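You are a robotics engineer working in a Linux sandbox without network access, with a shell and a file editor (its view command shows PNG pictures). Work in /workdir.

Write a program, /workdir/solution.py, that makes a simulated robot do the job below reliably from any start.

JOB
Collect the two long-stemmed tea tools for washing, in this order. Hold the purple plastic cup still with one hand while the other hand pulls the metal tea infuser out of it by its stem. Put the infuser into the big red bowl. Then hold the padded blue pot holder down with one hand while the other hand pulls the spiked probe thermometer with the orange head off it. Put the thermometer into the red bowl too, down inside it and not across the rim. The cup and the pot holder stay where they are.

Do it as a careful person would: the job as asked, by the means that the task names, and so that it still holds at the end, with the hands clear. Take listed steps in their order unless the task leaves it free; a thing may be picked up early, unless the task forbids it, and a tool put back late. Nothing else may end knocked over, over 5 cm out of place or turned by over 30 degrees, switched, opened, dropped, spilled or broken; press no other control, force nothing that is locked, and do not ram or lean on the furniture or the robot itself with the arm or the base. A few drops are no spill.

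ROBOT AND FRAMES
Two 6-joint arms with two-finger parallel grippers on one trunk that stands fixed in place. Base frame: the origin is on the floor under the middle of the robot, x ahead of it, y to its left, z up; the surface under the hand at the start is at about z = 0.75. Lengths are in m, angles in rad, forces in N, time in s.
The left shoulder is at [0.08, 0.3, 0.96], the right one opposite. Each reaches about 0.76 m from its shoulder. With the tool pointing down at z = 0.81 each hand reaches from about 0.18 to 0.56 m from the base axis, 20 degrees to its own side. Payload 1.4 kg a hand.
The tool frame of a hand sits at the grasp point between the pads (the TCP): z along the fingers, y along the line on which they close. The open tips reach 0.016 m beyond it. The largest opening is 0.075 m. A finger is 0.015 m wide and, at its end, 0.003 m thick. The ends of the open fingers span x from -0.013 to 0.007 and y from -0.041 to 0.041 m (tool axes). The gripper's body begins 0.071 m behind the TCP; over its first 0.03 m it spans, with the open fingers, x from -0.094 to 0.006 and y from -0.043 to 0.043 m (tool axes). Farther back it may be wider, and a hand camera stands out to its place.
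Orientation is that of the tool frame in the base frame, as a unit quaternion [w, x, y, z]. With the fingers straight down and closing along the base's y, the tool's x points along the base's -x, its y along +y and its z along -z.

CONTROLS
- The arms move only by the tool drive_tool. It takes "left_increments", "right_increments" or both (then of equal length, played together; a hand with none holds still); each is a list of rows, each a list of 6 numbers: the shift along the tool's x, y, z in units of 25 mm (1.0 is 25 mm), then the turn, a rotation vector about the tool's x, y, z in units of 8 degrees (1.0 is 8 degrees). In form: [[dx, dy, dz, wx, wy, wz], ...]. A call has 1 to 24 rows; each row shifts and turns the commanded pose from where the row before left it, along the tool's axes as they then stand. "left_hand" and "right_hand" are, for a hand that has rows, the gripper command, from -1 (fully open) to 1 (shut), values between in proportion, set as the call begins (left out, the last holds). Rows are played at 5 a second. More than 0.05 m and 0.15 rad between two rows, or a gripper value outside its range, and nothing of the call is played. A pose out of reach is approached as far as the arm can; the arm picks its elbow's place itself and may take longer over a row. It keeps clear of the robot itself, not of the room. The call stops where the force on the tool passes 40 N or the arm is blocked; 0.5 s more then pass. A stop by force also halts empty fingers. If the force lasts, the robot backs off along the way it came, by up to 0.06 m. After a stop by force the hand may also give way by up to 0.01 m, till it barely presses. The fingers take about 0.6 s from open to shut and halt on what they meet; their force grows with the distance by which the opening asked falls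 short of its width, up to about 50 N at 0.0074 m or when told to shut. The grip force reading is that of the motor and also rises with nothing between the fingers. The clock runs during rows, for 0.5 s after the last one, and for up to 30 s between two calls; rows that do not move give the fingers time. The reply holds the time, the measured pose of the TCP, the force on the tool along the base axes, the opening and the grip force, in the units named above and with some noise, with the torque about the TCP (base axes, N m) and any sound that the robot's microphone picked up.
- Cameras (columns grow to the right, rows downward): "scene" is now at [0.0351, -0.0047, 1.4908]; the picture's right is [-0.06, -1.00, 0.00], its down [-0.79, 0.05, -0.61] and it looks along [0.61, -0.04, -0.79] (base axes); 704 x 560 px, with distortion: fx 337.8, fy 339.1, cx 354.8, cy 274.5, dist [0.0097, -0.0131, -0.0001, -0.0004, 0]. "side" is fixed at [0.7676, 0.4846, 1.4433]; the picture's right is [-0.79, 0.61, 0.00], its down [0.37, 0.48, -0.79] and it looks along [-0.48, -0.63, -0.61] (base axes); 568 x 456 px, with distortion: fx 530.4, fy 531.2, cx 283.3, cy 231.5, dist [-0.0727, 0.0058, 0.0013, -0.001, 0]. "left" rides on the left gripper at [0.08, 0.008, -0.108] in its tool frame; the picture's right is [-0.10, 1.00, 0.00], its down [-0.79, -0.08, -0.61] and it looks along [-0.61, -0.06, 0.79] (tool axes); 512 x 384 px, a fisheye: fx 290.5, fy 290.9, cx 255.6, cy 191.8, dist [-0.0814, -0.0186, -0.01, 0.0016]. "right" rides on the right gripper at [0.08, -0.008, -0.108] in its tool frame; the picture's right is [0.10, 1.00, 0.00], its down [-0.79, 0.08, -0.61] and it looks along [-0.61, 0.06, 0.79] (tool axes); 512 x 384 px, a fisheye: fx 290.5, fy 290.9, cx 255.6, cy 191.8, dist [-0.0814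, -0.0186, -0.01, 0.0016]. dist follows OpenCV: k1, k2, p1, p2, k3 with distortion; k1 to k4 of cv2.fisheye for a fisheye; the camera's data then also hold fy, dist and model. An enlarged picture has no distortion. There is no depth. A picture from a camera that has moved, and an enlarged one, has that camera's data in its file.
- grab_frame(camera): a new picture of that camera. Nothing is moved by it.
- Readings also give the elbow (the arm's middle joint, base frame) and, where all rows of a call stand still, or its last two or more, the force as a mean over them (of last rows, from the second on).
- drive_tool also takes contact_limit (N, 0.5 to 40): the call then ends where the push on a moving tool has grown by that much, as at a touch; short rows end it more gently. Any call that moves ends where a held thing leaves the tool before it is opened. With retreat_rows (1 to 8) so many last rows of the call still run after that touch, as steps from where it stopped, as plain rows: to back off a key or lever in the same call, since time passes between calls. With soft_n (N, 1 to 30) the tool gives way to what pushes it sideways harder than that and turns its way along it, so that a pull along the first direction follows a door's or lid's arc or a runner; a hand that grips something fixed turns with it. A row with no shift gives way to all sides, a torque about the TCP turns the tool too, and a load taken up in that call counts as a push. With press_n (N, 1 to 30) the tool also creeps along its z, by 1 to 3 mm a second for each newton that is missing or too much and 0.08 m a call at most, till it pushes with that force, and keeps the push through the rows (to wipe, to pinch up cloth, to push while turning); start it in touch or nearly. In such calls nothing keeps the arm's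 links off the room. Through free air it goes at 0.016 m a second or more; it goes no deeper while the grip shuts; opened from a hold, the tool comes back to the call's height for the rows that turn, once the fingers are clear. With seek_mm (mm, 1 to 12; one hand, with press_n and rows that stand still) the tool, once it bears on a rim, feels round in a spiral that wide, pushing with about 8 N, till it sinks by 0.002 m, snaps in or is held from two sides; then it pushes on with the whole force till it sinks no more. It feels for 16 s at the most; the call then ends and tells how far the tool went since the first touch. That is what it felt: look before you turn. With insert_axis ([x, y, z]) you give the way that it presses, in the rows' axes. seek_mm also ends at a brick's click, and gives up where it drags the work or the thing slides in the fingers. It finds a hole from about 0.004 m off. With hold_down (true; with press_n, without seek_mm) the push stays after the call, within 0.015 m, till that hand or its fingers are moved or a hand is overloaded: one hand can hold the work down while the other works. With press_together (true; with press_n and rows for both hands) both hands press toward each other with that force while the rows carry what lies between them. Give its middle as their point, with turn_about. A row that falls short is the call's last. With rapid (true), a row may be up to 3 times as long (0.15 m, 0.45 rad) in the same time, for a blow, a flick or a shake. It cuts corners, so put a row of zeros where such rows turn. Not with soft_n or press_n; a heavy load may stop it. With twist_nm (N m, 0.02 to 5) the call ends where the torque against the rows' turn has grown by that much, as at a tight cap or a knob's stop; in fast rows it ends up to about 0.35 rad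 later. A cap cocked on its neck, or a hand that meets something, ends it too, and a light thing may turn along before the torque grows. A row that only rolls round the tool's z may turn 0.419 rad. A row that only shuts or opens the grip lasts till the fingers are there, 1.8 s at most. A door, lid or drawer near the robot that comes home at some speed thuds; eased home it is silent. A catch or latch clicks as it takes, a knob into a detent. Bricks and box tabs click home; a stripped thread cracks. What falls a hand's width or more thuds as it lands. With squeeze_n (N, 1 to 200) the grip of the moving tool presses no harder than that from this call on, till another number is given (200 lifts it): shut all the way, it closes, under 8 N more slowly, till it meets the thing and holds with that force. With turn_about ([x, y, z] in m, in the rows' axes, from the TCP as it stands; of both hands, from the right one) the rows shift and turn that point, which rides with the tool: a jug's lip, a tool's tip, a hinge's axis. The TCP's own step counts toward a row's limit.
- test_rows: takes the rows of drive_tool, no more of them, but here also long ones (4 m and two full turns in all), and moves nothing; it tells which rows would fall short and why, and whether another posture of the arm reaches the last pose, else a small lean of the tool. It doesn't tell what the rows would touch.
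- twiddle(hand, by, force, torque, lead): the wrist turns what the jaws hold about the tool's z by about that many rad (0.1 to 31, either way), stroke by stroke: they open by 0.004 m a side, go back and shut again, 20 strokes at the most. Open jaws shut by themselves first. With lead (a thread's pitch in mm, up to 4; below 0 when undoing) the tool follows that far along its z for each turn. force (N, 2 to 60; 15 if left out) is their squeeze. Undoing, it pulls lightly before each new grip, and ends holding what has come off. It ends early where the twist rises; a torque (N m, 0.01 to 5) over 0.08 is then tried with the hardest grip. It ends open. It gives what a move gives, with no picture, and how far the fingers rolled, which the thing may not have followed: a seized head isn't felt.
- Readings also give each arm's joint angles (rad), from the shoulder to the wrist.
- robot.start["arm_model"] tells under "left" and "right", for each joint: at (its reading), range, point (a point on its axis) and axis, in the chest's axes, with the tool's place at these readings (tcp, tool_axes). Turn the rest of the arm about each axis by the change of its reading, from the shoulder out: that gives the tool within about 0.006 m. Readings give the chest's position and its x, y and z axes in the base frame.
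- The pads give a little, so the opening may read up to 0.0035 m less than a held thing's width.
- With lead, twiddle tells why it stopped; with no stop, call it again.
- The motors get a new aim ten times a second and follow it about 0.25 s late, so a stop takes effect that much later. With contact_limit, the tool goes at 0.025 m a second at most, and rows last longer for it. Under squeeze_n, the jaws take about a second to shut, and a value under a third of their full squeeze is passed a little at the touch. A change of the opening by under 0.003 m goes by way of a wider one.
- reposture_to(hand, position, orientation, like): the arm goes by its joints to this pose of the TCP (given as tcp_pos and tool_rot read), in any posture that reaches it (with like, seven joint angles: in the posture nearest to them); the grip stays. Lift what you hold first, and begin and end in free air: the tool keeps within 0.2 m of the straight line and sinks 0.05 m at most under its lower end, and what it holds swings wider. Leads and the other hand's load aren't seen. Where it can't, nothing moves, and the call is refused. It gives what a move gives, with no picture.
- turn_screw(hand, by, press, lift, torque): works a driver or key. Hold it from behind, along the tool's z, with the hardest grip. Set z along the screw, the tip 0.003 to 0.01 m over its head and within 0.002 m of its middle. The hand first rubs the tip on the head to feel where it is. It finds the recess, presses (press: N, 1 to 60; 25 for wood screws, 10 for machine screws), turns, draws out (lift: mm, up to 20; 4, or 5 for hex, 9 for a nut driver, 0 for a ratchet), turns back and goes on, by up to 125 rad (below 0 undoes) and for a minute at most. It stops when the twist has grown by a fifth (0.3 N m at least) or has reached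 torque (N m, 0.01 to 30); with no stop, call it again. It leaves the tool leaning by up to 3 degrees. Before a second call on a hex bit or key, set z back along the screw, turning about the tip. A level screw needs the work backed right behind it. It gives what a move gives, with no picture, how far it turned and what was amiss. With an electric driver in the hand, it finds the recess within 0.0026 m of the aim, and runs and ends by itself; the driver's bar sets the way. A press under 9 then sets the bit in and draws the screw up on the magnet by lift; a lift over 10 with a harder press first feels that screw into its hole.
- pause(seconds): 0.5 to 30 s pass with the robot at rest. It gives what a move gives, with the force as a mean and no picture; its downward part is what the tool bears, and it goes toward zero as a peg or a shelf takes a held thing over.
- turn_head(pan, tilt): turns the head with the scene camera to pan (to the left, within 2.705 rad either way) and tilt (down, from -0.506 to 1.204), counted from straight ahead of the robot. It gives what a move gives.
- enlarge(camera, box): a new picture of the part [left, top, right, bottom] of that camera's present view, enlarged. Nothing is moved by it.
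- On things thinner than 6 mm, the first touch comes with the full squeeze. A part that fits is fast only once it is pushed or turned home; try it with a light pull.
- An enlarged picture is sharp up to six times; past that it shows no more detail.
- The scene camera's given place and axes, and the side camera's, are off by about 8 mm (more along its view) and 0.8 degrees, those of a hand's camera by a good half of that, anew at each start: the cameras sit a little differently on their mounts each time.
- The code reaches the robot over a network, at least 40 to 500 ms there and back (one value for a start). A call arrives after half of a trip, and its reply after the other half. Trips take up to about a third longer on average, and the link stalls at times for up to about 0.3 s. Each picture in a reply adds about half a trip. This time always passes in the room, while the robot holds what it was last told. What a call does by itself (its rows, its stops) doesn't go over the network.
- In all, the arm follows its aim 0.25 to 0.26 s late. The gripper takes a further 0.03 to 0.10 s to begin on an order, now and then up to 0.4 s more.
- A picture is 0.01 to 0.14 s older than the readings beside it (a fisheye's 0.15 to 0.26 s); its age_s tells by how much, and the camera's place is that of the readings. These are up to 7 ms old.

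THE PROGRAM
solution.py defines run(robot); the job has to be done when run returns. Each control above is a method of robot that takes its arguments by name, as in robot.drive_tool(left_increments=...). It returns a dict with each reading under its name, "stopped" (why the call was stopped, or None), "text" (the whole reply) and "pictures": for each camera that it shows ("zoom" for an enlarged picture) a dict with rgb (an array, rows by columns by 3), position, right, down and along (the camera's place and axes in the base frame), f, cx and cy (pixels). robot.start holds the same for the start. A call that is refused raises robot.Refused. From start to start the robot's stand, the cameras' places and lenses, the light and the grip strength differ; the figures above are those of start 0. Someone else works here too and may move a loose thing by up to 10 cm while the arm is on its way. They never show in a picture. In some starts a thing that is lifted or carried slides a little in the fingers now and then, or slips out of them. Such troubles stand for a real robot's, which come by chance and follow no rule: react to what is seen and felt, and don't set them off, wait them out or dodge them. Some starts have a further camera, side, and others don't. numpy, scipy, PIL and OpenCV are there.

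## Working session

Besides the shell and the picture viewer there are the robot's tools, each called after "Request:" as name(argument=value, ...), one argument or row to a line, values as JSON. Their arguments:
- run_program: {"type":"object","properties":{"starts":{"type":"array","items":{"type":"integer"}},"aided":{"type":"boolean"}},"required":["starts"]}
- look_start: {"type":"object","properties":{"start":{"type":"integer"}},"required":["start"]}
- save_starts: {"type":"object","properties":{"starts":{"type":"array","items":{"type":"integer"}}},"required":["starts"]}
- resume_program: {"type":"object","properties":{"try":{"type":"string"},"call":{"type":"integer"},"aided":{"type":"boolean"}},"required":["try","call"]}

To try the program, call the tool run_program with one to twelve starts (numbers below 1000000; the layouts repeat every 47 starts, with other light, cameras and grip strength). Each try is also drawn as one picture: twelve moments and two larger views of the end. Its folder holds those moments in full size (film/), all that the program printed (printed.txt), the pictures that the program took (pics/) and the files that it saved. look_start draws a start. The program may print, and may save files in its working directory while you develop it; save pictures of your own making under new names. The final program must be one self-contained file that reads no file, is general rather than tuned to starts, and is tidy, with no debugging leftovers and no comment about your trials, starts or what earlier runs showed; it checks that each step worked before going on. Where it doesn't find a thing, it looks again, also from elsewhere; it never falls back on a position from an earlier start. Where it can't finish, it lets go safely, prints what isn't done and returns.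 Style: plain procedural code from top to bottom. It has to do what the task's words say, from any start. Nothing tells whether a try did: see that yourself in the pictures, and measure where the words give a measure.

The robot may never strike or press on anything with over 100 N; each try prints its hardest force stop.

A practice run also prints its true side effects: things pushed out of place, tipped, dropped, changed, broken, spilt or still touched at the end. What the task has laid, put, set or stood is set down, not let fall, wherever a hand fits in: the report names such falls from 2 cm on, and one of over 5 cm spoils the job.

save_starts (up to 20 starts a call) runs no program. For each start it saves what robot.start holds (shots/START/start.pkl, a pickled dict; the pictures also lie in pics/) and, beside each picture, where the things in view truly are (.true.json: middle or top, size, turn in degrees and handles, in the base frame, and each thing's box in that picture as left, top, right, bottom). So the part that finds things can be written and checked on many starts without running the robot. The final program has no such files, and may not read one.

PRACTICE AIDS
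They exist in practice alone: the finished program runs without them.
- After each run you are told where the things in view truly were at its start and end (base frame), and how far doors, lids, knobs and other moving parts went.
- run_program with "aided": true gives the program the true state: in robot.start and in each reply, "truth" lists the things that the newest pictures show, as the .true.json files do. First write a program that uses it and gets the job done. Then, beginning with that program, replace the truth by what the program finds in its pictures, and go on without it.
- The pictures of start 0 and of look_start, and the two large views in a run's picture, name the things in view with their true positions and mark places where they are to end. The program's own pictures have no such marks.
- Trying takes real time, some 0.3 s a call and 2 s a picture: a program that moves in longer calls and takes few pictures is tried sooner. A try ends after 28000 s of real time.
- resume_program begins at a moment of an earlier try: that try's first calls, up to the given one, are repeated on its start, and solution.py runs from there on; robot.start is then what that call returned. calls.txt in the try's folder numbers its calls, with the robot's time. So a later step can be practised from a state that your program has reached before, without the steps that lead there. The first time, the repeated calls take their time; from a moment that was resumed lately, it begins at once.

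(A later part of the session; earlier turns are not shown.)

View /workdir/dev/m0.png

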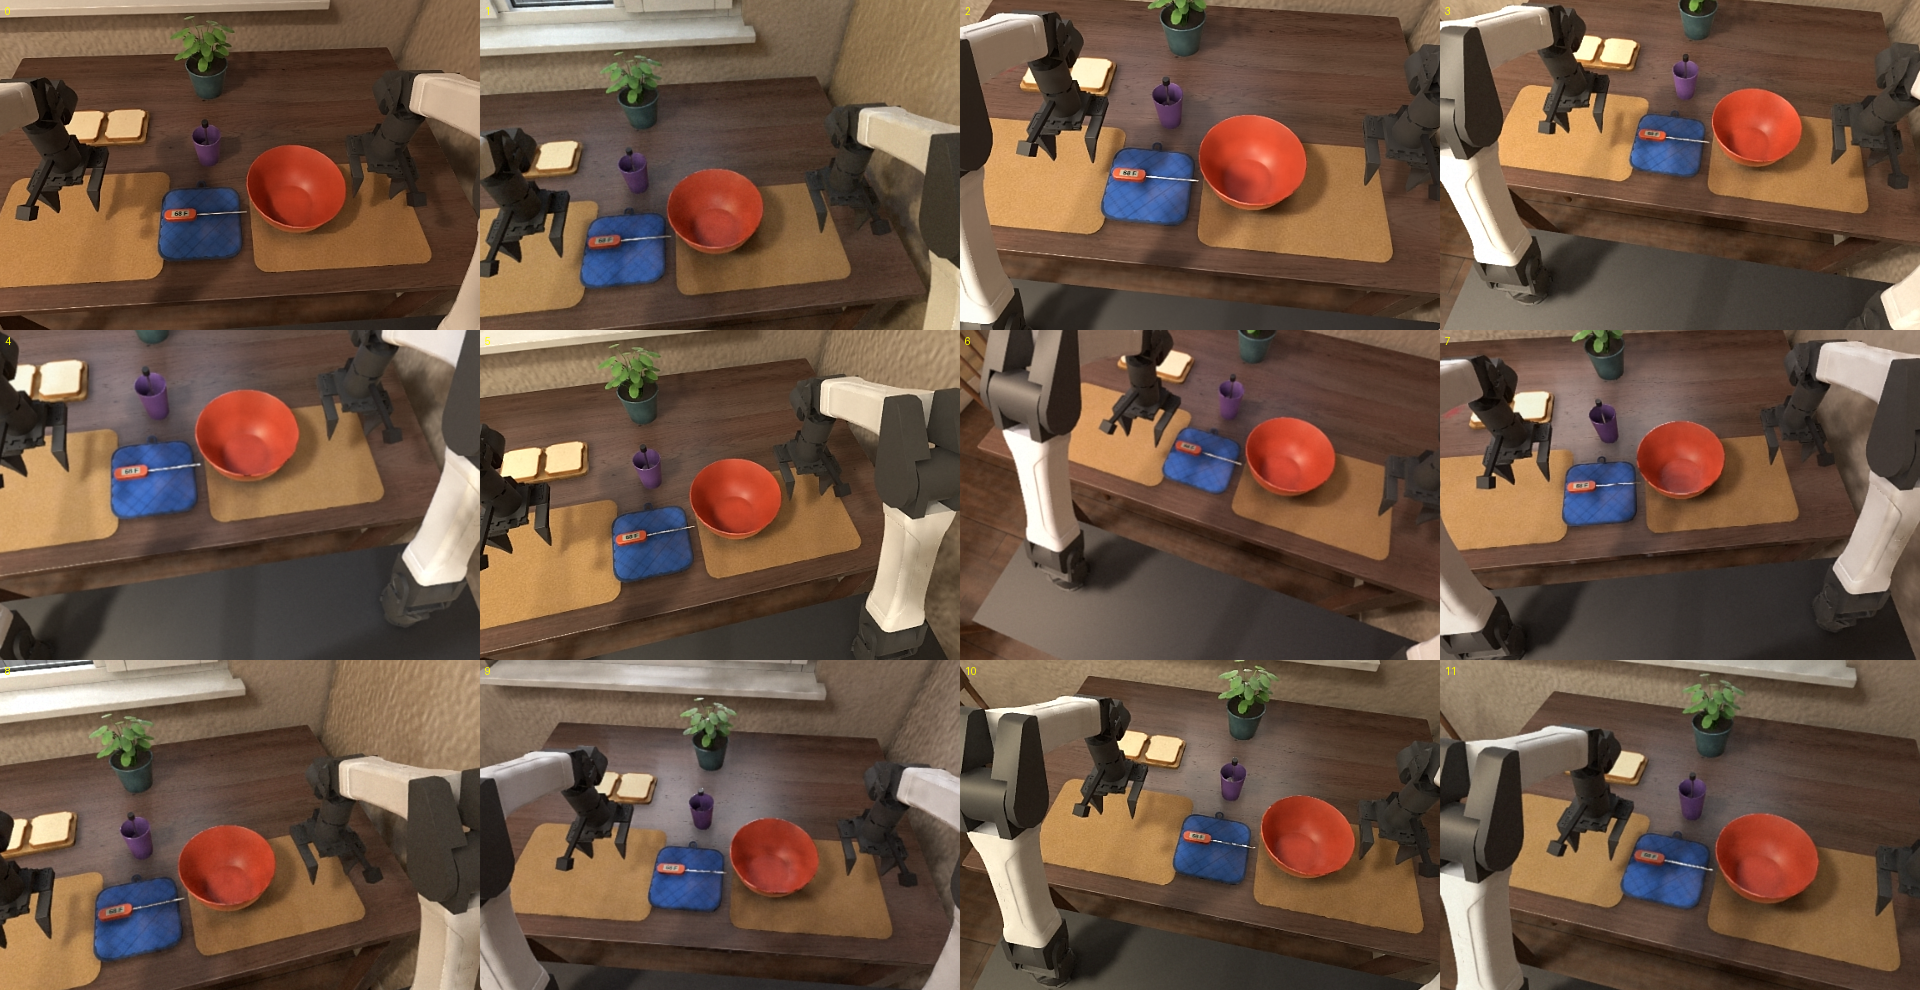

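View /workdir/dev/m1.png

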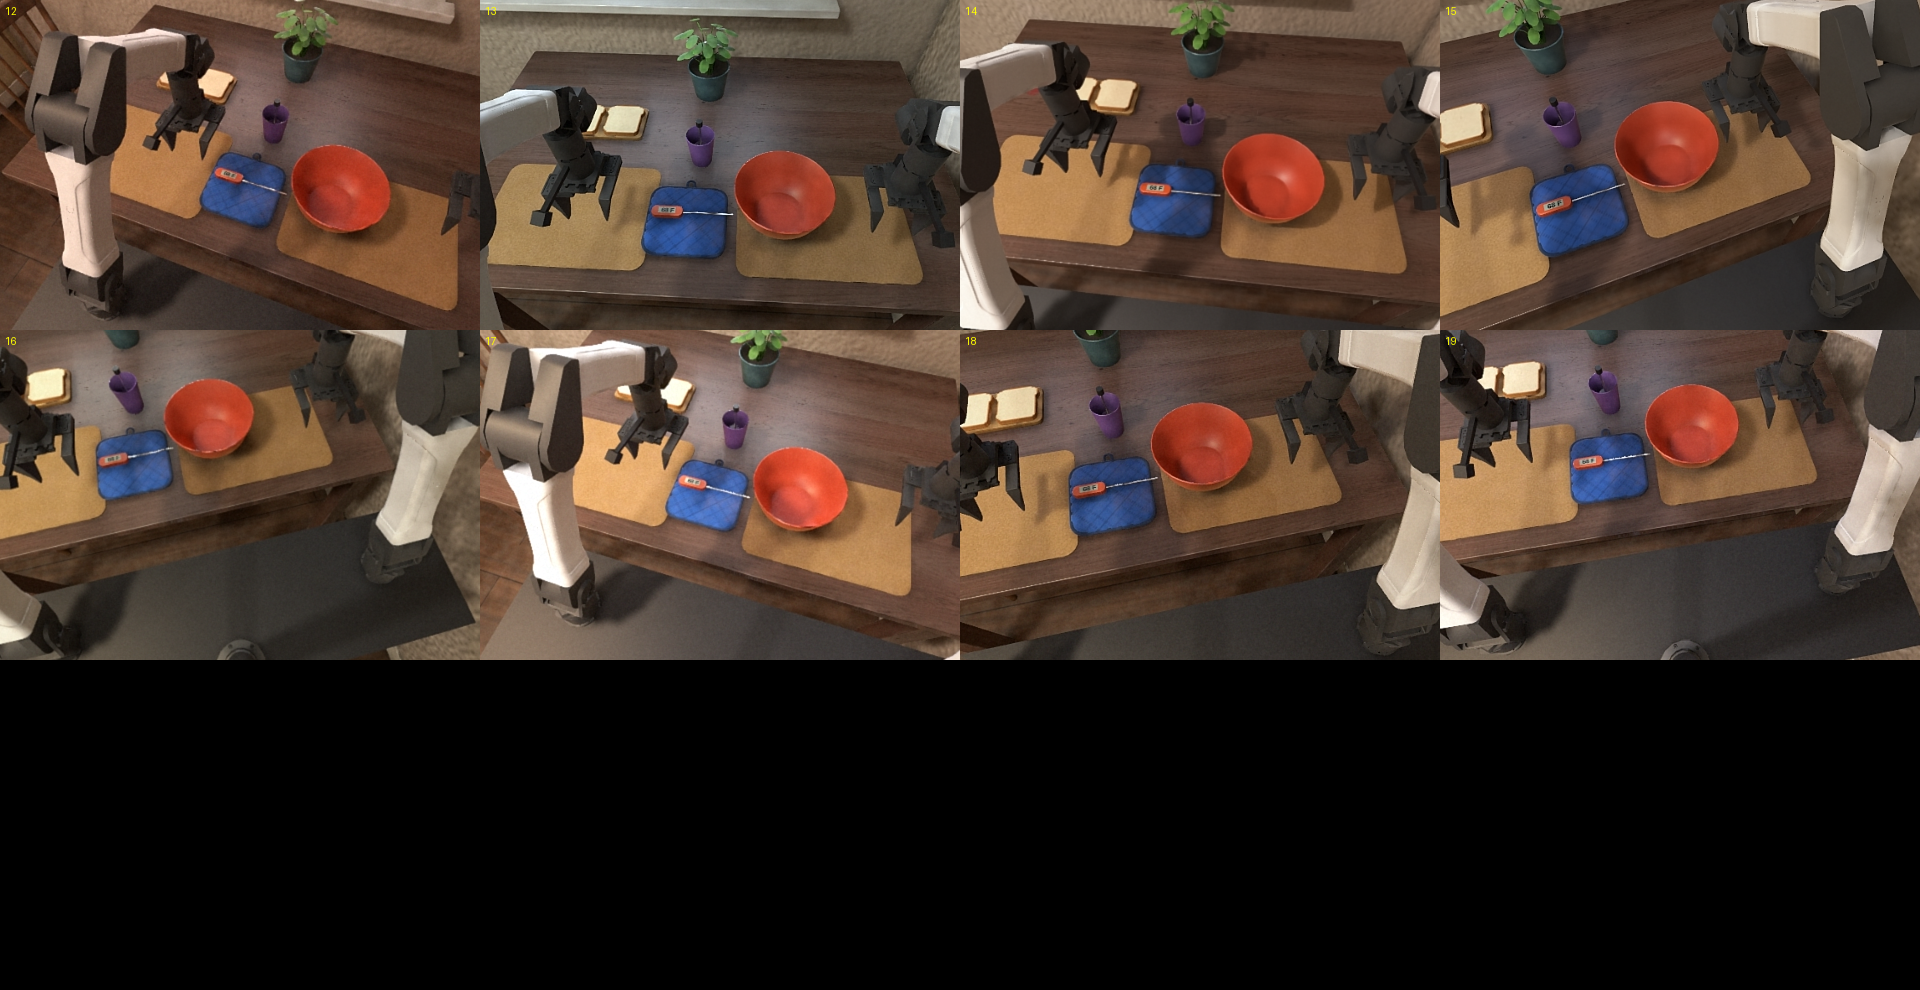

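```bash
cd /workdir; cat > solution.py <<'E'
import numpy as np, time
def run(robot):
    def show(n,r):
        print(n, {k:v for k,v in r.items() if k not in('pictures','text','arm_model','truth')}, list(r.get('pictures',{})))
        print(r['text'])
    print([a for a in dir(robot) if not a.startswith('_')])
    r=robot.enlarge(camera='scene',box=[285,215,355,285]); show('e',r)
    print({k:(v if k!='rgb' else v.shape) for k,v in r['pictures']['zoom'].items()})
    r=robot.enlarge(camera='side',box=[130,335,240,445])
    r=robot.enlarge(camera='side',box=[215,295,365,430])
    r=robot.enlarge(camera='side',box=[90,70,240,220])
    r=robot.enlarge(camera='side',box=[120,190,290,330])
    r=robot.drive_tool(left_increments=[[0,0,-1,0,0,0]]*4,right_increments=[[0,0,-1,0,0,0]]*4); show('d',r)
    r=robot.drive_tool(left_increments=[[0,0,0,0,-1,0]]*6); show('d',r)
    r=robot.drive_tool(right_increments=[[0,0,0,0,0,1]]*6,right_hand=1); show('d',r)
    r=robot.test_rows(right_increments=[[0,0,0,0,-1,0]]*6); show('t',r)
    r=robot.test_rows(right_increments=[[-20,0,0,0,0,0]]); show('t',r)
    r=robot.grab_frame(camera='side'); show('g',r)
    r=robot.pause(seconds=0.5); show('p',r)
    r=robot.turn_head(pan=0.1,tilt=0.95); show('h',r)
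E
```

```text
(no output)
```

Request:
run_program(
  starts=[0],
  aided=true,
)

```text
start 0: the program ran to its end; ended at 8 s after 13 calls; force stops 0; side effects: none; picture: runs/002_start0/film.png
truly, at the start (base frame, m): purple plastic cup middle [0.61, 0.05, 0.798], turned -90.0 degrees; tea infuser middle [0.61, 0.05, 0.824], turned -90.0 degrees; popcorn bowl top [0.45, -0.15, 0.76], turned -90.0 degrees; pot holder middle [0.43, 0.069, 0.758], turned -90.0 degrees; probe thermometer middle [0.43, 0.056, 0.77], turned -90.0 degrees; popcorn bowl middle [0.45, -0.15, 0.805], turned -90.0 degrees; cork placemat middle [0.43, 0.35, 0.752], turned -90.0 degrees; cork placemat middle [0.43, -0.25, 0.752], turned -90.0 degrees; slice of bread middle [0.729, 0.286, 0.771]; bread board middle [0.73, 0.345, 0.757], turned -90.0 degrees; slice of bread middle [0.729, 0.404, 0.771]
truly, at the end (base frame, m): purple plastic cup middle [0.61, 0.05, 0.798], turned -90.0 degrees; tea infuser middle [0.61, 0.05, 0.824], turned -90.0 degrees; popcorn bowl top [0.45, -0.15, 0.76], turned -90.0 degrees; pot holder middle [0.43, 0.069, 0.758], turned -90.0 degrees; probe thermometer middle [0.43, 0.056, 0.77], turned -90.0 degrees; popcorn bowl middle [0.45, -0.15, 0.805], turned -90.0 degrees; cork placemat middle [0.43, 0.35, 0.752], turned -90.0 degrees; cork placemat middle [0.43, -0.25, 0.752], turned -90.0 degrees; slice of bread middle [0.729, 0.286, 0.771]; bread board middle [0.73, 0.345, 0.757], turned -90.0 degrees; slice of bread middle [0.729, 0.404, 0.771]
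.0, 1.0, 0.0], [0.0, 0.0, 1.0]], 'head pan, tilt': [-0.058, 0.913]} []
t: 7.2
left_tcp_pos: [0.3982, 0.3031, 0.9854]
left_tool_rot: [0.407, -0.001, 0.914, 0.005]
left_ft_force: [3.5, 0.8, 1.2]
left_mean force: [2.81, 0.65, 1.78]
left_ft_torque: [0.0, 0.05, 0.05]
left_gripper_width: 0.0751
left_grip_force: 0.1
left_joint angles: [-0.007, -0.312, 0.0, 2.251, 0.365, 1.576, -0.007]
left_elbow: [-0.0011, 0.2999, 1.211]
right_tcp_pos: [0.3969, -0.3004, 0.9816]
right_tool_rot: [-0.004, 0.402, 0.916, 0.003]
right_ft_force: [5.0, 0.6, 1.9]
right_mean force: [4.34, 0.0, 1.24]
right_ft_torque: [-0.01, 0.07, 0.04]
right_gripper_width: 0.0
right_grip_force: 36.5
right_joint angles: [-0.093, 0.382, 0.0, 1.363, 1.403, 1.564, 0.735]
right_elbow: [0.1781, -0.3107, 1.2051]
chest position: [0.0001, 0.0002, 0.96]
chest axes: [[1.0, 0.0, 0.0], [0.0, 1.0, 0.0], [0.0, 0.0, 1.0]]
head pan, tilt: [-0.058, 0.913]
h {'stopped': None, 't': 8.4, 'left_tcp_pos': [0.3982, 0.3031, 0.9854], 'left_tool_rot': [0.407, -0.001, 0.914, 0.005], 'left_ft_force': [2.5, 0.2, 2.1], 'left_ft_torque': [-0.03, 0.03, 0.04], 'left_gripper_width': 0.0751, 'left_grip_force': 0.1, 'left_joint angles': [-0.007, -0.312, 0.0, 2.251, 0.365, 1.576, -0.007], 'left_elbow': [-0.0011, 0.2999, 1.211], 'right_tcp_pos': [0.3968, -0.3004, 0.9816], 'right_tool_rot': [-0.004, 0.402, 0.916, 0.003], 'right_ft_force': [3.7, 0.4, 2.0], 'right_ft_torque': [0.04, 0.03, 0.02], 'right_gripper_width': 0.0, 'right_grip_force': 36.2, 'right_joint angles': [-0.093, 0.382, 0.0, 1.363, 1.403, 1.564, 0.735], 'right_elbow': [0.1781, -0.3107, 1.2051], 'chest position': [0.0001, 0.0002, 0.96], 'chest axes': [[1.0, 0.0, 0.0], [0.0, 1.0, 0.0], [0.0, 0.0, 1.0]], 'head pan, tilt': [0.099, 0.948]} []
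t: 8.4
left_tcp_pos: [0.3982, 0.3031, 0.9854]
left_tool_rot: [0.407, -0.001, 0.914, 0.005]
left_ft_force: [2.5, 0.2, 2.1]
left_ft_torque: [-0.03, 0.03, 0.04]
left_gripper_width: 0.0751
left_grip_force: 0.1
left_joint angles: [-0.007, -0.312, 0.0, 2.251, 0.365, 1.576, -0.007]
left_elbow: [-0.0011, 0.2999, 1.211]
right_tcp_pos: [0.3968, -0.3004, 0.9816]
right_tool_rot: [-0.004, 0.402, 0.916, 0.003]
right_ft_force: [3.7, 0.4, 2.0]
right_ft_torque: [0.04, 0.03, 0.02]
right_gripper_width: 0.0
right_grip_force: 36.2
right_joint angles: [-0.093, 0.382, 0.0, 1.363, 1.403, 1.564, 0.735]
right_elbow: [0.1781, -0.3107, 1.2051]
chest position: [0.0001, 0.0002, 0.96]
chest axes: [[1.0, 0.0, 0.0], [0.0, 1.0, 0.0], [0.0, 0.0, 1.0]]
head pan, tilt: [0.099, 0.948]
```

```bash
cd /workdir; ls runs/002_start0 runs/002_start0/*/; cat runs/002_start0/calls.txt; grep -v -E '^(left_|right_|chest|head|t:)' runs/002_start0/printed.txt | cut -c1-700 | sed -e "s/'left_tcp_pos.*head pan/.../"; grep -E '^(d|t|g|p) ' runs/002_start0/printed.txt | rev | cut -c1-80 | rev
```

```text
runs/002_start0:
calls.txt
film
film.png
pics
printed.txt
solution.py

runs/002_start0/film/:
00_0s.png
01_0s.png
02_0s.png
03_6s.png
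04_6s.png
05_6s.png
06_6s.png
07_6s.png
08_6s.png
09_8s.png
10_8s.png
11_8s.png

runs/002_start0/pics/:
000_left.json
000_left.png
000_right.json
000_right.png
000_scene.json
000_scene.png
000_side.json
000_side.png
001_zoom.json
001_zoom.png
002_zoom.json
002_zoom.png
003_zoom.json
003_zoom.png
004_zoom.json
004_zoom.png
005_zoom.json
005_zoom.png
012_side.json
012_side.png
1 0.1 s enlarge
2 0.3 s enlarge
3 0.4 s enlarge
4 0.6 s enlarge
5 0.7 s enlarge
6 2.1 s drive_tool
7 4.0 s drive_tool
8 5.8 s drive_tool
9 5.9 s test_rows
10 6.0 s test_rows
11 6.1 s grab_frame
12 7.2 s pause
13 8.4 s turn_head
['Refused', 'start']
e {'stopped': None, '8.08 times; it has an f, cx and cy of its own': ''} ['zoom']
8.08 times; it has an f, cx and cy of its own
{'position': array([ 0.0351, -0.0047,  1.4908]), 'right': array([-0.0576, -0.9983,  0.    ]), 'down': array([-0.7895,  0.0455, -0.612 ]), 'along': array([ 0.611 , -0.0352, -0.7908]), 'f': 2729.7, 'cx': 633.2, 'cy': 478.9, 'age_s': 0.048, 'rgb': (563, 704, 3)}
d {'stopped': None, 't': 2.1, 'left_tcp_pos': [0.3966, 0.304, 0.9807], 'left_tool_rot': [-0.001, -0.001, 1.0, 0.004], 'left_ft_force': [3.1, -0.4, 0.0], 'left_ft_torque': [0.01, -0.03, -0.01], 'left_gripper_width': 0.0751, 'left_grip_force': 0.1, 'left_joint angles': [-0.007, 0.429, 0.0, 1.299, 1.415, 1.58, -0.005], 'left_elbow': [0.19, 0.301, 1.2], 'right_tcp_pos': [0.3964, -0.3009, 0.9805], 'right_tool_rot': [-0.005, 0.0, 1.0, 0.004], 'right_ft_force': [-0.2, 0.6, -1.4], 'right_ft_torque': [0.0, -0.05, -0.03], 'right_gripper_width': 0.0751, 'right_grip_force': 0.1, 'right_joint angles': [-0.005, 0.436, 0.0, 1.29, 1.424, 1.562, -0.007], 'right_elbow': [0.192, -0.3009, 1.199], "left joints a
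left joints allow a turn about the tool's z of: [2.094, -2.094]
right joints allow a turn about the tool's z of: [2.094, -2.094]
d {'stopped': None, 't': 4.0, 'left_tcp_pos': [0.3984, 0.3031, 0.9856], 'left_tool_rot': [0.407, -0.001, 0.914, 0.006], 'left_ft_force': [4.0, 0.7, 2.2], 'left_ft_torque': [-0.05, 0.13, 0.03], 'left_gripper_width': 0.0751, 'left_grip_force': 0.1, 'left_joint angles': [-0.005, -0.312, 0.0, 2.251, 0.365, 1.576, -0.007], 'left_elbow': [-0.0011, 0.2999, 1.211], 'right_tcp_pos': [0.3966, -0.301, 0.9806], 'right_tool_rot': [-0.004, 0.0, 1.0, 0.004], 'right_ft_force': [0.5, 0.1, -0.8], 'right_ft_torque': [0.0, -0.03, -0.02], 'right_gripper_width': 0.0751, 'right_grip_force': 0.1, 'right_joint angles': [-0.005, 0.436, 0.0, 1.29, 1.424, 1.562, -0.007], 'right_elbow': [0.192, -0.3009, 1.199], "left jo
left joints allow a turn about the tool's z of: [2.094, -2.094]
d {'stopped': None, 't': 5.8, 'left_tcp_pos': [0.3983, 0.3031, 0.9855], 'left_tool_rot': [0.407, -0.001, 0.914, 0.005], 'left_ft_force': [3.1, 0.9, 0.9], 'left_ft_torque': [0.01, 0.05, 0.04], 'left_gripper_width': 0.0751, 'left_grip_force': 0.0, 'left_joint angles': [-0.007, -0.312, 0.0, 2.251, 0.365, 1.576, -0.007], 'left_elbow': [-0.0011, 0.2999, 1.211], 'right_tcp_pos': [0.3969, -0.3004, 0.9817], 'right_tool_rot': [-0.004, 0.403, 0.915, 0.003], 'right_ft_force': [5.3, 0.6, 1.3], 'right_ft_torque': [0.02, 0.02, 0.07], 'right_gripper_width': 0.0, 'right_grip_force': 36.0, 'right_joint angles': [-0.093, 0.382, 0.0, 1.363, 1.403, 1.564, 0.737], 'right_elbow': [0.1781, -0.3107, 1.2051], "right
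right joints allow a turn about the tool's z of: [1.222, -2.967]
t {'stopped': None, 'every row is in reach': ''} []
every row is in reach
t {'stopped': None, 'right hand would fall short': 'row 1 (row 1: joint 4 at its end (1 is at the shoulder); short by 0.427 m and 0.0 rad; no clear posture reaches the last pose from here)'} []
right hand would fall short: row 1 (row 1: joint 4 at its end (1 is at the shoulder); short by 0.427 m and 0.0 rad; no clear posture reaches the last pose from here)
g {'stopped': None, 'taken': ''} ['side']
taken
p {'stopped': None, 't': 7.2, 'left_tcp_pos': [0.3982, 0.3031, 0.9854], 'left_tool_rot': [0.407, -0.001, 0.914, 0.005], 'left_ft_force': [3.5, 0.8, 1.2], 'left_mean force': [2.81, 0.65, 1.78], 'left_ft_torque': [0.0, 0.05, 0.05], 'left_gripper_width': 0.0751, 'left_grip_force': 0.1, 'left_joint angles': [-0.007, -0.312, 0.0, 2.251, 0.365, 1.576, -0.007], 'left_elbow': [-0.0011, 0.2999, 1.211], 'right_tcp_pos': [0.3969, -0.3004, 0.9816], 'right_tool_rot': [-0.004, 0.402, 0.916, 0.003], 'right_ft_force': [5.0, 0.6, 1.9], 'right_mean force': [4.34, 0.0, 1.24], 'right_ft_torque': [-0.01, 0.07, 0.04], 'right_gripper_width': 0.0, 'right_grip_force': 36.5, 'right_joint angles': [-0.093, 0.382, 0.0,
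h {'stopped': None, 't': 8.4, 'left_tcp_pos': [0.3982, 0.3031, 0.9854], 'left_tool_rot': [0.407, -0.001, 0.914, 0.005], 'left_ft_force': [2.5, 0.2, 2.1], 'left_ft_torque': [-0.03, 0.03, 0.04], 'left_gripper_width': 0.0751, 'left_grip_force': 0.1, 'left_joint angles': [-0.007, -0.312, 0.0, 2.251, 0.365, 1.576, -0.007], 'left_elbow': [-0.0011, 0.2999, 1.211], 'right_tcp_pos': [0.3968, -0.3004, 0.9816], 'right_tool_rot': [-0.004, 0.402, 0.916, 0.003], 'right_ft_force': [3.7, 0.4, 2.0], 'right_ft_torque': [0.04, 0.03, 0.02], 'right_gripper_width': 0.0, 'right_grip_force': 36.2, 'right_joint angles': [-0.093, 0.382, 0.0, 1.363, 1.403, 1.564, 0.735], 'right_elbow': [0.1781, -0.3107, 1.2051], 'chesbash: rev: command not found
bash: rev: command not found
```

View /workdir/runs/002_start0/film.png

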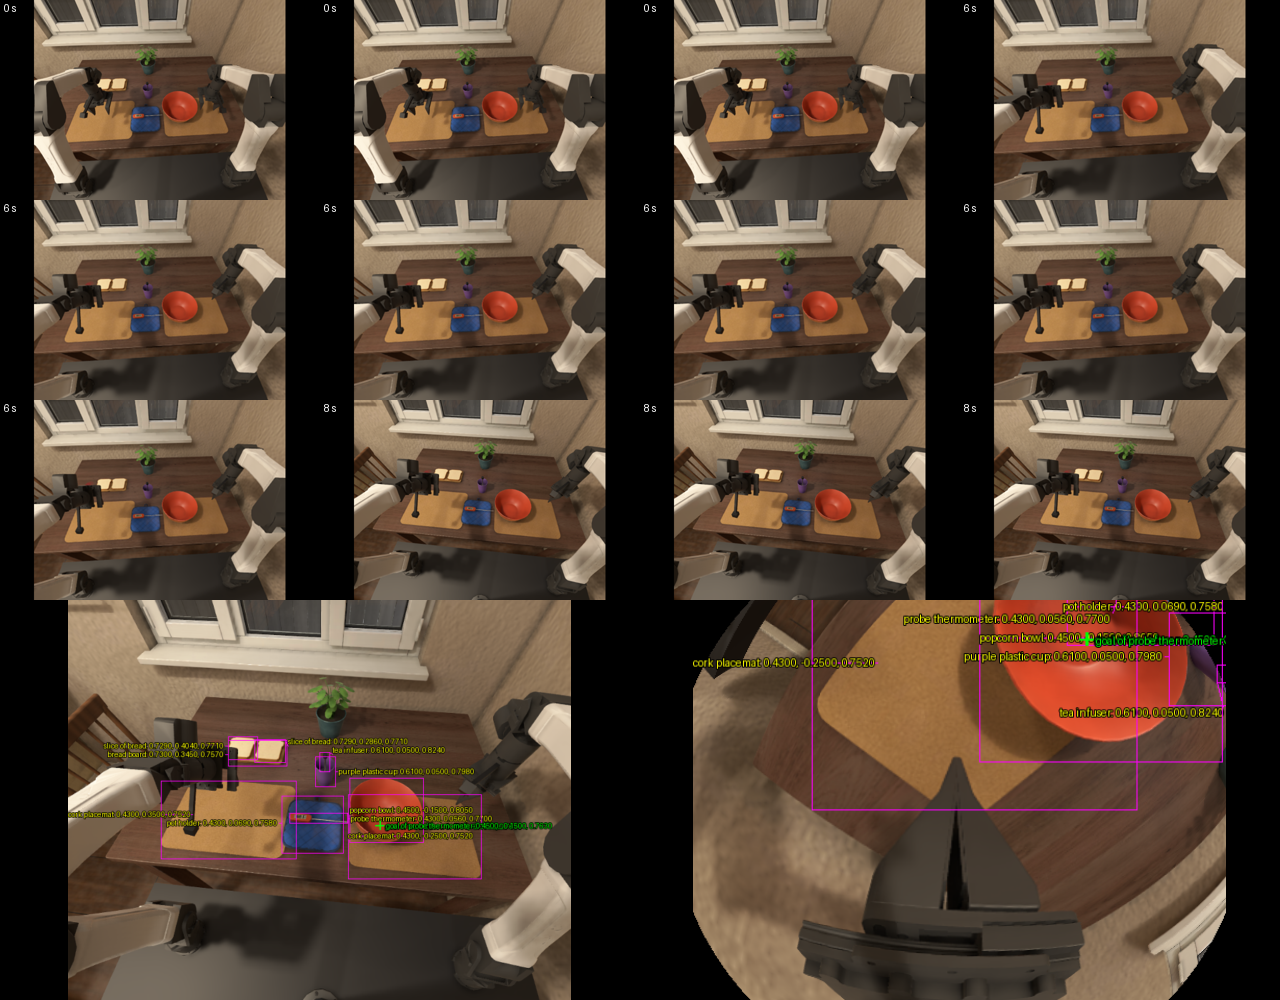

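```bash
cd /workdir; cat > dev/mont.py <<'E'
import sys
from PIL import Image, ImageDraw
out=sys.argv[1]; cols=int(sys.argv[2]); w=int(sys.argv[3]); fs=sys.argv[4:]
ims=[Image.open(f).convert('RGB') for f in fs]
ims=[i.resize((w,int(i.height*w/i.width)),Image.LANCZOS) for i in ims]
h=max(i.height for i in ims)
W=Image.new('RGB',(cols*w,h*((len(ims)+cols-1)//cols)))
for k,(i,f) in enumerate(zip(ims,fs)):
    ImageDraw.Draw(i).text((4,4),'/'.join([f.split('/')[1] if '/' in f else '',f.split('/')[-1]]),fill='yellow')
    W.paste(i,((k%cols)*w,(k//cols)*h))
W.save(out)
E
python3 dev/mont.py dev/m.png 3 600 runs/002_start0/pics/00[1-5]_zoom.png runs/002_start0/pics/012_side.png
```

```text
(no output)
```

View /workdir/dev/m.png

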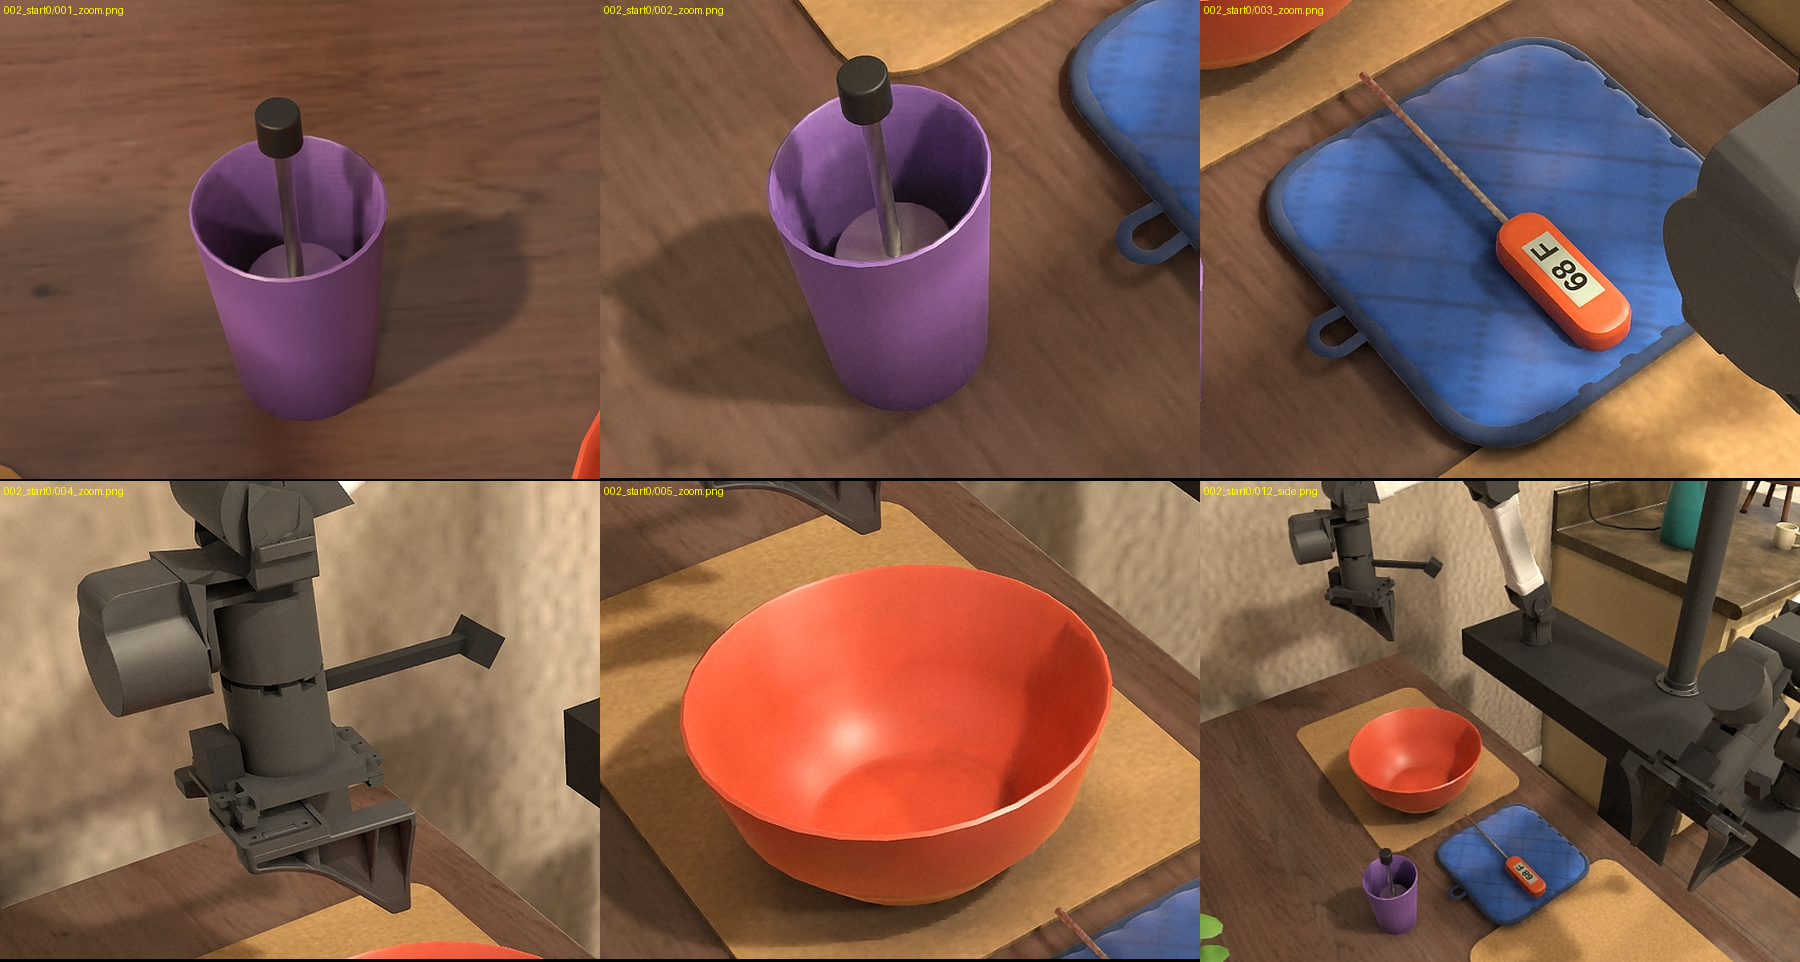

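```bash
cd /workdir; cat > dev/lib.py <<'E'
import numpy as np, cv2
from scipy.spatial.transform import Rotation as Rot
from scipy.optimize import least_squares
UP=np.array([0,0,1.0])
S={}
def unit(v):
    v=np.asarray(v,float); return v/np.linalg.norm(v)
def rotv(v): return Rot.from_rotvec(v).as_matrix()
def logr(R): return Rot.from_matrix(R).as_rotvec()
def pose(hand,r=None):
    r=r or S['now']
    w,x,y,z=r[hand+'_tool_rot']
    return np.array(r[hand+'_tcp_pos'],float),Rot.from_quat([x,y,z,w]).as_matrix()
def tool(heading,pitch,roll=0.0):
    h,p,r=np.radians([heading,pitch,roll])
    z=np.array([np.cos(p)*np.cos(h),np.cos(p)*np.sin(h),-np.sin(p)])
    y=np.array([-np.sin(h),np.cos(h),0])
    return np.column_stack([np.cross(y,z),y,z])@rotv([0,0,r])
def fk(hand,q,full=False):
    m=S['model'][hand]
    R=np.eye(3);t=np.zeros(3);pts=[];axs=[]
    for k in (0,1,3,4,5,6):
        a=np.array(m['axis'][k]);c=np.array(m['point'][k])
        pts.append(R@c+t+S['chest']);axs.append(R@a)
        Q=cv2.Rodrigues(unit(a)*(q[k]-m['at'][k]))[0]
        t=t+R@(c-Q@c);R=R@Q
    p=R@np.array(m['tcp'])+t+S['chest'];T=R@np.array(m['tool_axes']).T
    return (p,T,np.array(pts),np.array(axs)) if full else (p,T)
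def ik(hand,p,R,q0=None):
    m=S['model'][hand];idx=[0,1,3,4,5,6]
    q=np.array(q0 if q0 is not None else m['at'],float)
    lo,hi=np.array(m['range']).T
    for it in range(60):
        pp,T,pts,axs=fk(hand,q,True)
        e=np.r_[p-pp,0.2*logr(R@T.T)]
        if np.linalg.norm(e)<2e-4: break
        J=np.vstack([np.cross(axs,pp-pts).T,0.2*axs.T])
        d=np.linalg.solve(J.T@J+2e-5*np.eye(6),J.T@e)
        q[idx]+=d*min(1,0.35/np.abs(d).max())
        q=np.clip(q,lo,hi)
    return q,np.linalg.norm(e),np.min(np.minimum(q-lo,hi-q)[idx])
def init(start):
    S['now']=start;S['model']=start['arm_model'];S['chest']=np.array(start['chest position'])
def rows_to(p,R,targets,step=0.025,turn=0.11):
    rows=[]
    for tp,tR in targets:
        w=logr(R.T@tR);d=tp-p
        n=max(1,int(np.ceil(max(np.linalg.norm(d)/step,np.linalg.norm(w)/turn))))
        for i in range(n):
            rows.append(list(R.T@d/n/0.025)+list(w/n/np.radians(8)))
            R=R@rotv(w/n)
        p=tp
    return [[float(x) for x in r] for r in rows]
def move(robot,hand,targets,step=0.025,grip=None,**kw):
    rows=rows_to(*pose(hand),targets,step)
    for i in range(0,len(rows),24):
        a={hand+'_increments':rows[i:i+24]}
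        if grip is not None:a[hand+'_hand']=grip
        S['now']=robot.drive_tool(**a,**kw)
        if S['now']['stopped']:
            print('stopped',S['now']['stopped']);break
    return S['now']
def axes(c): return np.array([c['right'],c['down'],c['along']],float)
def project(c,P):
    Q=(np.atleast_2d(P)-c['position'])@axes(c).T
    fy=c.get('fy',c['f']);mod=c.get('model')
    if mod=='fisheye':
        r=np.hypot(Q[:,0],Q[:,1])+1e-12;th=np.arctan2(r,Q[:,2]);k=c['dist']
        s=th*(1+k[0]*th**2+k[1]*th**4+k[2]*th**6+k[3]*th**8)/r
        x,y=Q[:,0]*s,Q[:,1]*s
    else:
        x,y=Q[:,0]/Q[:,2],Q[:,1]/Q[:,2]
        if mod:
            k1,k2,p1,p2,k3=c['dist'];r2=x*x+y*y;s=1+k1*r2+k2*r2**2+k3*r2**3
            x,y=x*s+2*p1*x*y+p2*(r2+2*x*x),y*s+p1*(r2+2*y*y)+2*p2*x*y
    return np.column_stack([c['f']*x+c['cx'],fy*y+c['cy']])
def rays(c,uv):
    uv=np.atleast_2d(np.asarray(uv,float));fy=c.get('fy',c['f']);mod=c.get('model')
    x=(uv[:,0]-c['cx'])/c['f'];y=(uv[:,1]-c['cy'])/fy
    if mod=='fisheye':
        k=c['dist'];t=np.linspace(0,1.45,600);d=t*(1+k[0]*t**2+k[1]*t**4+k[2]*t**6+k[3]*t**8)
        n=np.argmax(d)+1;r=np.hypot(x,y)+1e-12;th=np.interp(r,d[:n],t[:n])
        Q=np.column_stack([x/r*np.sin(th),y/r*np.sin(th),np.cos(th)])
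    else:
        if mod:
            x,y=cv2.undistortPoints(np.column_stack([x,y])[:,None],np.eye(3),np.array(c['dist'],float))[:,0].T
        Q=np.column_stack([x,y,np.ones_like(x)]);Q/=np.linalg.norm(Q,axis=1)[:,None]
    return Q@axes(c)
def on_plane(c,uv,z):
    d=rays(c,uv);return c['position']+d*((z-c['position'][2])/d[:,2])[:,None]
def zoom(robot,cam,c,P,size):
    u,v=project(c,P)[0];r=size*c['f']/np.linalg.norm(P-c['position'])
    H,W=c['rgb'].shape[:2];a=W/H
    return robot.enlarge(camera=cam,box=[int(max(0,u-r*a)),int(max(0,v-r)),int(min(W,u+r*a)),int(min(H,v+r))])['pictures']['zoom']
E
cat > dev/e1.py <<'E'
import pickle,sys
sys.path.insert(0,'dev')
from lib import *
init(pickle.load(open('shots/0/start.pkl','rb')))
print(fk('left',[-0.007, -0.312, 0.0, 2.251, 0.365, 1.576, -0.007]))
print(fk('right',[-0.093, 0.382, 0.0, 1.363, 1.403, 1.564, 0.735]))
for cup in [(0.61,0.05),(0.61,0.1),(0.61,0.15),(0.66,0.1),(0.66,0.15),(0.68,0.17)]:
    h=np.degrees(np.arctan2(cup[1]+0.3,cup[0]-0.06))
    print(cup,h)
    for z in (0.865,0.98):
        print('  R',z,[(p,round(ik('right',np.r_[cup,z],tool(h,p))[1],3),round(ik('right',np.r_[cup,z],tool(h,p))[2],2)) for p in (-10,0,10,20,30,45)])
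    for p in (25,35,45):
        print('  L',p,[(hh,round(ik('left',np.r_[cup,0.8],tool(hh,p))[1],3)) for hh in (-20,-40,-50,-60,-70,-80,-90)])
E
python3 dev/e1.py | sed 's/np.float64//g'
```

```text
(array([0.39832307, 0.30376853, 0.98558067]), array([[-0.66943847, -0.00614137,  0.74284504],
       [ 0.00224442,  0.99998502,  0.01033478],
       [-0.74290217,  0.00864262, -0.66933322]]))
(array([ 0.39748423, -0.30051427,  0.98175286]), array([[-6.76281190e-01,  7.36653982e-01, -5.64907539e-03],
       [ 7.36590183e-01,  6.76324611e-01,  7.27803040e-03],
       [ 9.20128160e-03,  7.62103200e-04, -9.99992129e-01]]))
(0.61, 0.05) 32.471192290848485
  R 0.865 [(-10, (0.0), (0.18)), (0, (0.0), (0.45)), (10, (0.0), (0.75)), (20, (0.0), (1.08)), (30, (0.0), (1.13)), (45, (0.0), (0.64))]
  R 0.98 [(-10, (0.0), (0.44)), (0, (0.0), (0.74)), (10, (0.0), (1.08)), (20, (0.0), (1.27)), (30, (0.0), (0.96)), (45, (0.025), (0.36))]
  L 25 [(-20, (0.0)), (-40, (0.0)), (-50, (0.0)), (-60, (0.0)), (-70, (0.0)), (-80, (0.0)), (-90, (0.0))]
  L 35 [(-20, (0.0)), (-40, (0.0)), (-50, (0.0)), (-60, (0.0)), (-70, (0.0)), (-80, (0.0)), (-90, (0.009))]
  L 45 [(-20, (0.0)), (-40, (0.0)), (-50, (0.0)), (-60, (0.0)), (-70, (0.0)), (-80, (0.0)), (-90, (0.02))]
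(0.61, 0.1) 36.02737338510361
  R 0.865 [(-10, (0.0), (0.28)), (0, (0.0), (0.55)), (10, (0.0), (0.85)), (20, (0.0), (1.05)), (30, (0.0), (0.98)), (45, (0.015), (0.48))]
  R 0.98 [(-10, (0.0), (0.52)), (0, (0.0), (0.83)), (10, (0.0), (1.16)), (20, (0.0), (1.05)), (30, (0.0), (0.6)), (45, (0.048), (0.38))]
  L 25 [(-20, (0.0)), (-40, (0.0)), (-50, (0.0)), (-60, (0.0)), (-70, (0.0)), (-80, (0.0)), (-90, (0.0))]
  L 35 [(-20, (0.0)), (-40, (0.0)), (-50, (0.0)), (-60, (0.0)), (-70, (0.0)), (-80, (0.0)), (-90, (0.007))]
  L 45 [(-20, (0.0)), (-40, (0.0)), (-50, (0.0)), (-60, (0.0)), (-70, (0.0)), (-80, (0.0)), (-90, (0.014))]
(0.61, 0.15) 39.28940686250036
  R 0.865 [(-10, (0.0), (0.41)), (0, (0.0), (0.67)), (10, (0.0), (0.92)), (20, (0.0), (0.91)), (30, (0.0), (0.56)), (45, (0.042), (0.48))]
  R 0.98 [(-10, (0.0), (0.63)), (0, (0.0), (0.93)), (10, (0.0), (1.03)), (20, (0.0), (0.7)), (30, (0.018), (0.48)), (45, (0.074), (0.39))]
  L 25 [(-20, (0.0)), (-40, (0.0)), (-50, (0.0)), (-60, (0.0)), (-70, (0.0)), (-80, (0.0)), (-90, (0.01))]
  L 35 [(-20, (0.0)), (-40, (0.0)), (-50, (0.0)), (-60, (0.0)), (-70, (0.0)), (-80, (0.0)), (-90, (0.01))]
  L 45 [(-20, (0.0)), (-40, (0.0)), (-50, (0.0)), (-60, (0.0)), (-70, (0.0)), (-80, (0.0)), (-90, (0.014))]
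(0.66, 0.1) 33.690067525979785
  R 0.865 [(-10, (0.0), (0.46)), (0, (0.0), (0.72)), (10, (0.0), (0.87)), (20, (0.0), (0.83)), (30, (0.002), (0.08)), (45, (0.054), (0.38))]
  R 0.98 [(-10, (0.0), (0.67)), (0, (0.0), (0.97)), (10, (0.0), (0.92)), (20, (0.0), (0.5)), (30, (0.029), (0.38)), (45, (0.084), (0.35))]
  L 25 [(-20, (0.0)), (-40, (0.0)), (-50, (0.0)), (-60, (0.0)), (-70, (0.0)), (-80, (0.008)), (-90, (0.045))]
  L 35 [(-20, (0.0)), (-40, (0.0)), (-50, (0.0)), (-60, (0.0)), (-70, (0.0)), (-80, (0.021)), (-90, (0.052))]
  L 45 [(-20, (0.0)), (-40, (0.0)), (-50, (0.0)), (-60, (0.0)), (-70, (0.016)), (-80, (0.036)), (-90, (0.057))]
(0.66, 0.15) 36.86989764584401
  R 0.865 [(-10, (0.0), (0.58)), (0, (0.0), (0.68)), (10, (0.0), (0.69)), (20, (0.011), (0.22)), (30, (0.031), (0.0)), (45, (0.081), (0.4))]
  R 0.98 [(-10, (0.0), (0.81)), (0, (0.0), (0.8)), (10, (0.0), (0.47)), (20, (0.019), (0.55)), (30, (0.054), (0.4)), (45, (0.11), (0.35))]
  L 25 [(-20, (0.0)), (-40, (0.0)), (-50, (0.0)), (-60, (0.0)), (-70, (0.0)), (-80, (0.012)), (-90, (0.053))]
  L 35 [(-20, (0.0)), (-40, (0.0)), (-50, (0.0)), (-60, (0.0)), (-70, (0.0)), (-80, (0.022)), (-90, (0.055))]
  L 45 [(-20, (0.0)), (-40, (0.0)), (-50, (0.0)), (-60, (0.0)), (-70, (0.01)), (-80, (0.031)), (-90, (0.048))]
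(0.68, 0.17) 37.164474893511446
  R 0.865 [(-10, (0.006), (0.0)), (0, (0.054), (0.17)), (10, (0.013), (0.44)), (20, (0.032), (0.01)), (30, (0.057), (0.46)), (45, (0.107), (0.37))]
  R 0.98 [(-10, (0.0), (0.4)), (0, (0.011), (0.22)), (10, (0.025), (0.07)), (20, (0.048), (0.43)), (30, (0.08), (0.37)), (45, (0.136), (0.35))]
  L 25 [(-20, (0.0)), (-40, (0.0)), (-50, (0.0)), (-60, (0.0)), (-70, (0.0)), (-80, (0.032)), (-90, (0.074))]
  L 35 [(-20, (0.0)), (-40, (0.0)), (-50, (0.0)), (-60, (0.0)), (-70, (0.015)), (-80, (0.042)), (-90, (0.075))]
  L 45 [(-20, (0.0)), (-40, (0.0)), (-50, (0.0)), (-60, (0.01)), (-70, (0.029)), (-80, (0.051)), (-90, (0.073))]
```

```bash
cd /workdir; cat > dev/main.py <<'E'
def run(robot):
    import pickle
    init(robot.start)
    c=robot.start['pictures']['scene']
    out=[]
    P=np.array([0.52,0.1,1.08])
    move(robot,'left',[(np.array([0.45,0.3,1.05]),tool(-10,30))])
    for ax,g in ((1,-1),(0,-1),(0,1)):
        d=unit(P-c['position'])
        best=None
        for sg in (1,-1):
            for a in np.radians(range(0,360,10)):
                e1=unit(np.cross(d,UP));z=np.cos(a)*e1+np.sin(a)*np.cross(d,e1)
                if ax==1: y=sg*d;x=np.cross(y,z)
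                else: x=sg*d;y=np.cross(z,x)
                R=np.column_stack([x,y,z])
                q,e,m=ik('left',P,R,S['now']['left_joint angles'])
                if e<1e-3 and (best is None or m>best[0]): best=(m,R,q)
        print(best)
        move(robot,'left',[(P,best[1])],grip=g)
        move(robot,'left',[(P,best[1])])
        p,R=pose('left')
        z=zoom(robot,'scene',c,p-0.06*R[:,2]-0.02*R[:,0],0.13)
        out.append((z,p,R))
        z=zoom(robot,'scene',c,p-0.13*R[:,2]-0.02*R[:,0],0.2)
        out.append((z,p,R))
        robot.grab_frame(camera='left')
    pickle.dump(out,open('grip.pkl','wb'))
E
cat dev/lib.py dev/main.py > solution.py
```

```text
(no output)
```

Request:
run_program(
  starts=[0],
)

```text
start 0: the program ran to its end; ended at 19 s after 16 calls; force stops 0; side effects: none; picture: runs/003_start0/film.png
truly, at the start (base frame, m): purple plastic cup middle [0.61, 0.05, 0.798], turned -90.0 degrees; tea infuser middle [0.61, 0.05, 0.824], turned -90.0 degrees; popcorn bowl top [0.45, -0.15, 0.76], turned -90.0 degrees; pot holder middle [0.43, 0.069, 0.758], turned -90.0 degrees; probe thermometer middle [0.43, 0.056, 0.77], turned -90.0 degrees; popcorn bowl middle [0.45, -0.15, 0.805], turned -90.0 degrees; cork placemat middle [0.43, 0.35, 0.752], turned -90.0 degrees; cork placemat middle [0.43, -0.25, 0.752], turned -90.0 degrees; slice of bread middle [0.729, 0.286, 0.771]; bread board middle [0.73, 0.345, 0.757], turned -90.0 degrees; slice of bread middle [0.729, 0.404, 0.771]
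truly, at the end (base frame, m): purple plastic cup middle [0.61, 0.05, 0.798], turned -90.0 degrees; tea infuser middle [0.61, 0.05, 0.824], turned -90.0 degrees; popcorn bowl top [0.45, -0.15, 0.76], turned -90.0 degrees; pot holder middle [0.43, 0.069, 0.758], turned -90.0 degrees; probe thermometer middle [0.43, 0.056, 0.77], turned -90.0 degrees; popcorn bowl middle [0.45, -0.15, 0.805], turned -90.0 degrees; cork placemat middle [0.43, -0.25, 0.752], turned -90.0 degrees; slice of bread middle [0.729, 0.286, 0.771]; cork placemat middle [0.43, 0.35, 0.752], turned -90.0 degrees; bread board middle [0.73, 0.345, 0.757], turned -90.0 degrees
(np.float64(0.38170193521171564), array([[-0.57731472,  0.75284981,  0.31610898],
       [-0.30230422,  0.16255594, -0.93924849],
       [-0.75849844, -0.63780305,  0.13374374]]), array([ 0.07089775,  0.49442354,  0.        ,  1.83855351, -1.09933242,
        0.41661194,  1.00922787]))
(np.float64(0.37969136422479255), array([[ 0.75284981,  0.57731472,  0.31610898],
       [ 0.16255594,  0.30230422, -0.93924849],
       [-0.63780305,  0.75849844,  0.13374374]]), array([ 0.13588814,  0.31475966,  0.        ,  2.11724186, -1.15619864,
        0.47839361, -0.60829428]))
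(np.float64(0.3795909072041235), array([[ 0.75284981,  0.57731472,  0.31610898],
       [ 0.16255594,  0.30230422, -0.93924849],
       [-0.63780305,  0.75849844,  0.13374374]]), array([ 0.13588655,  0.31472501,  0.        ,  2.1173359 , -1.15629909,
        0.4783948 , -0.6082597 ]))
```

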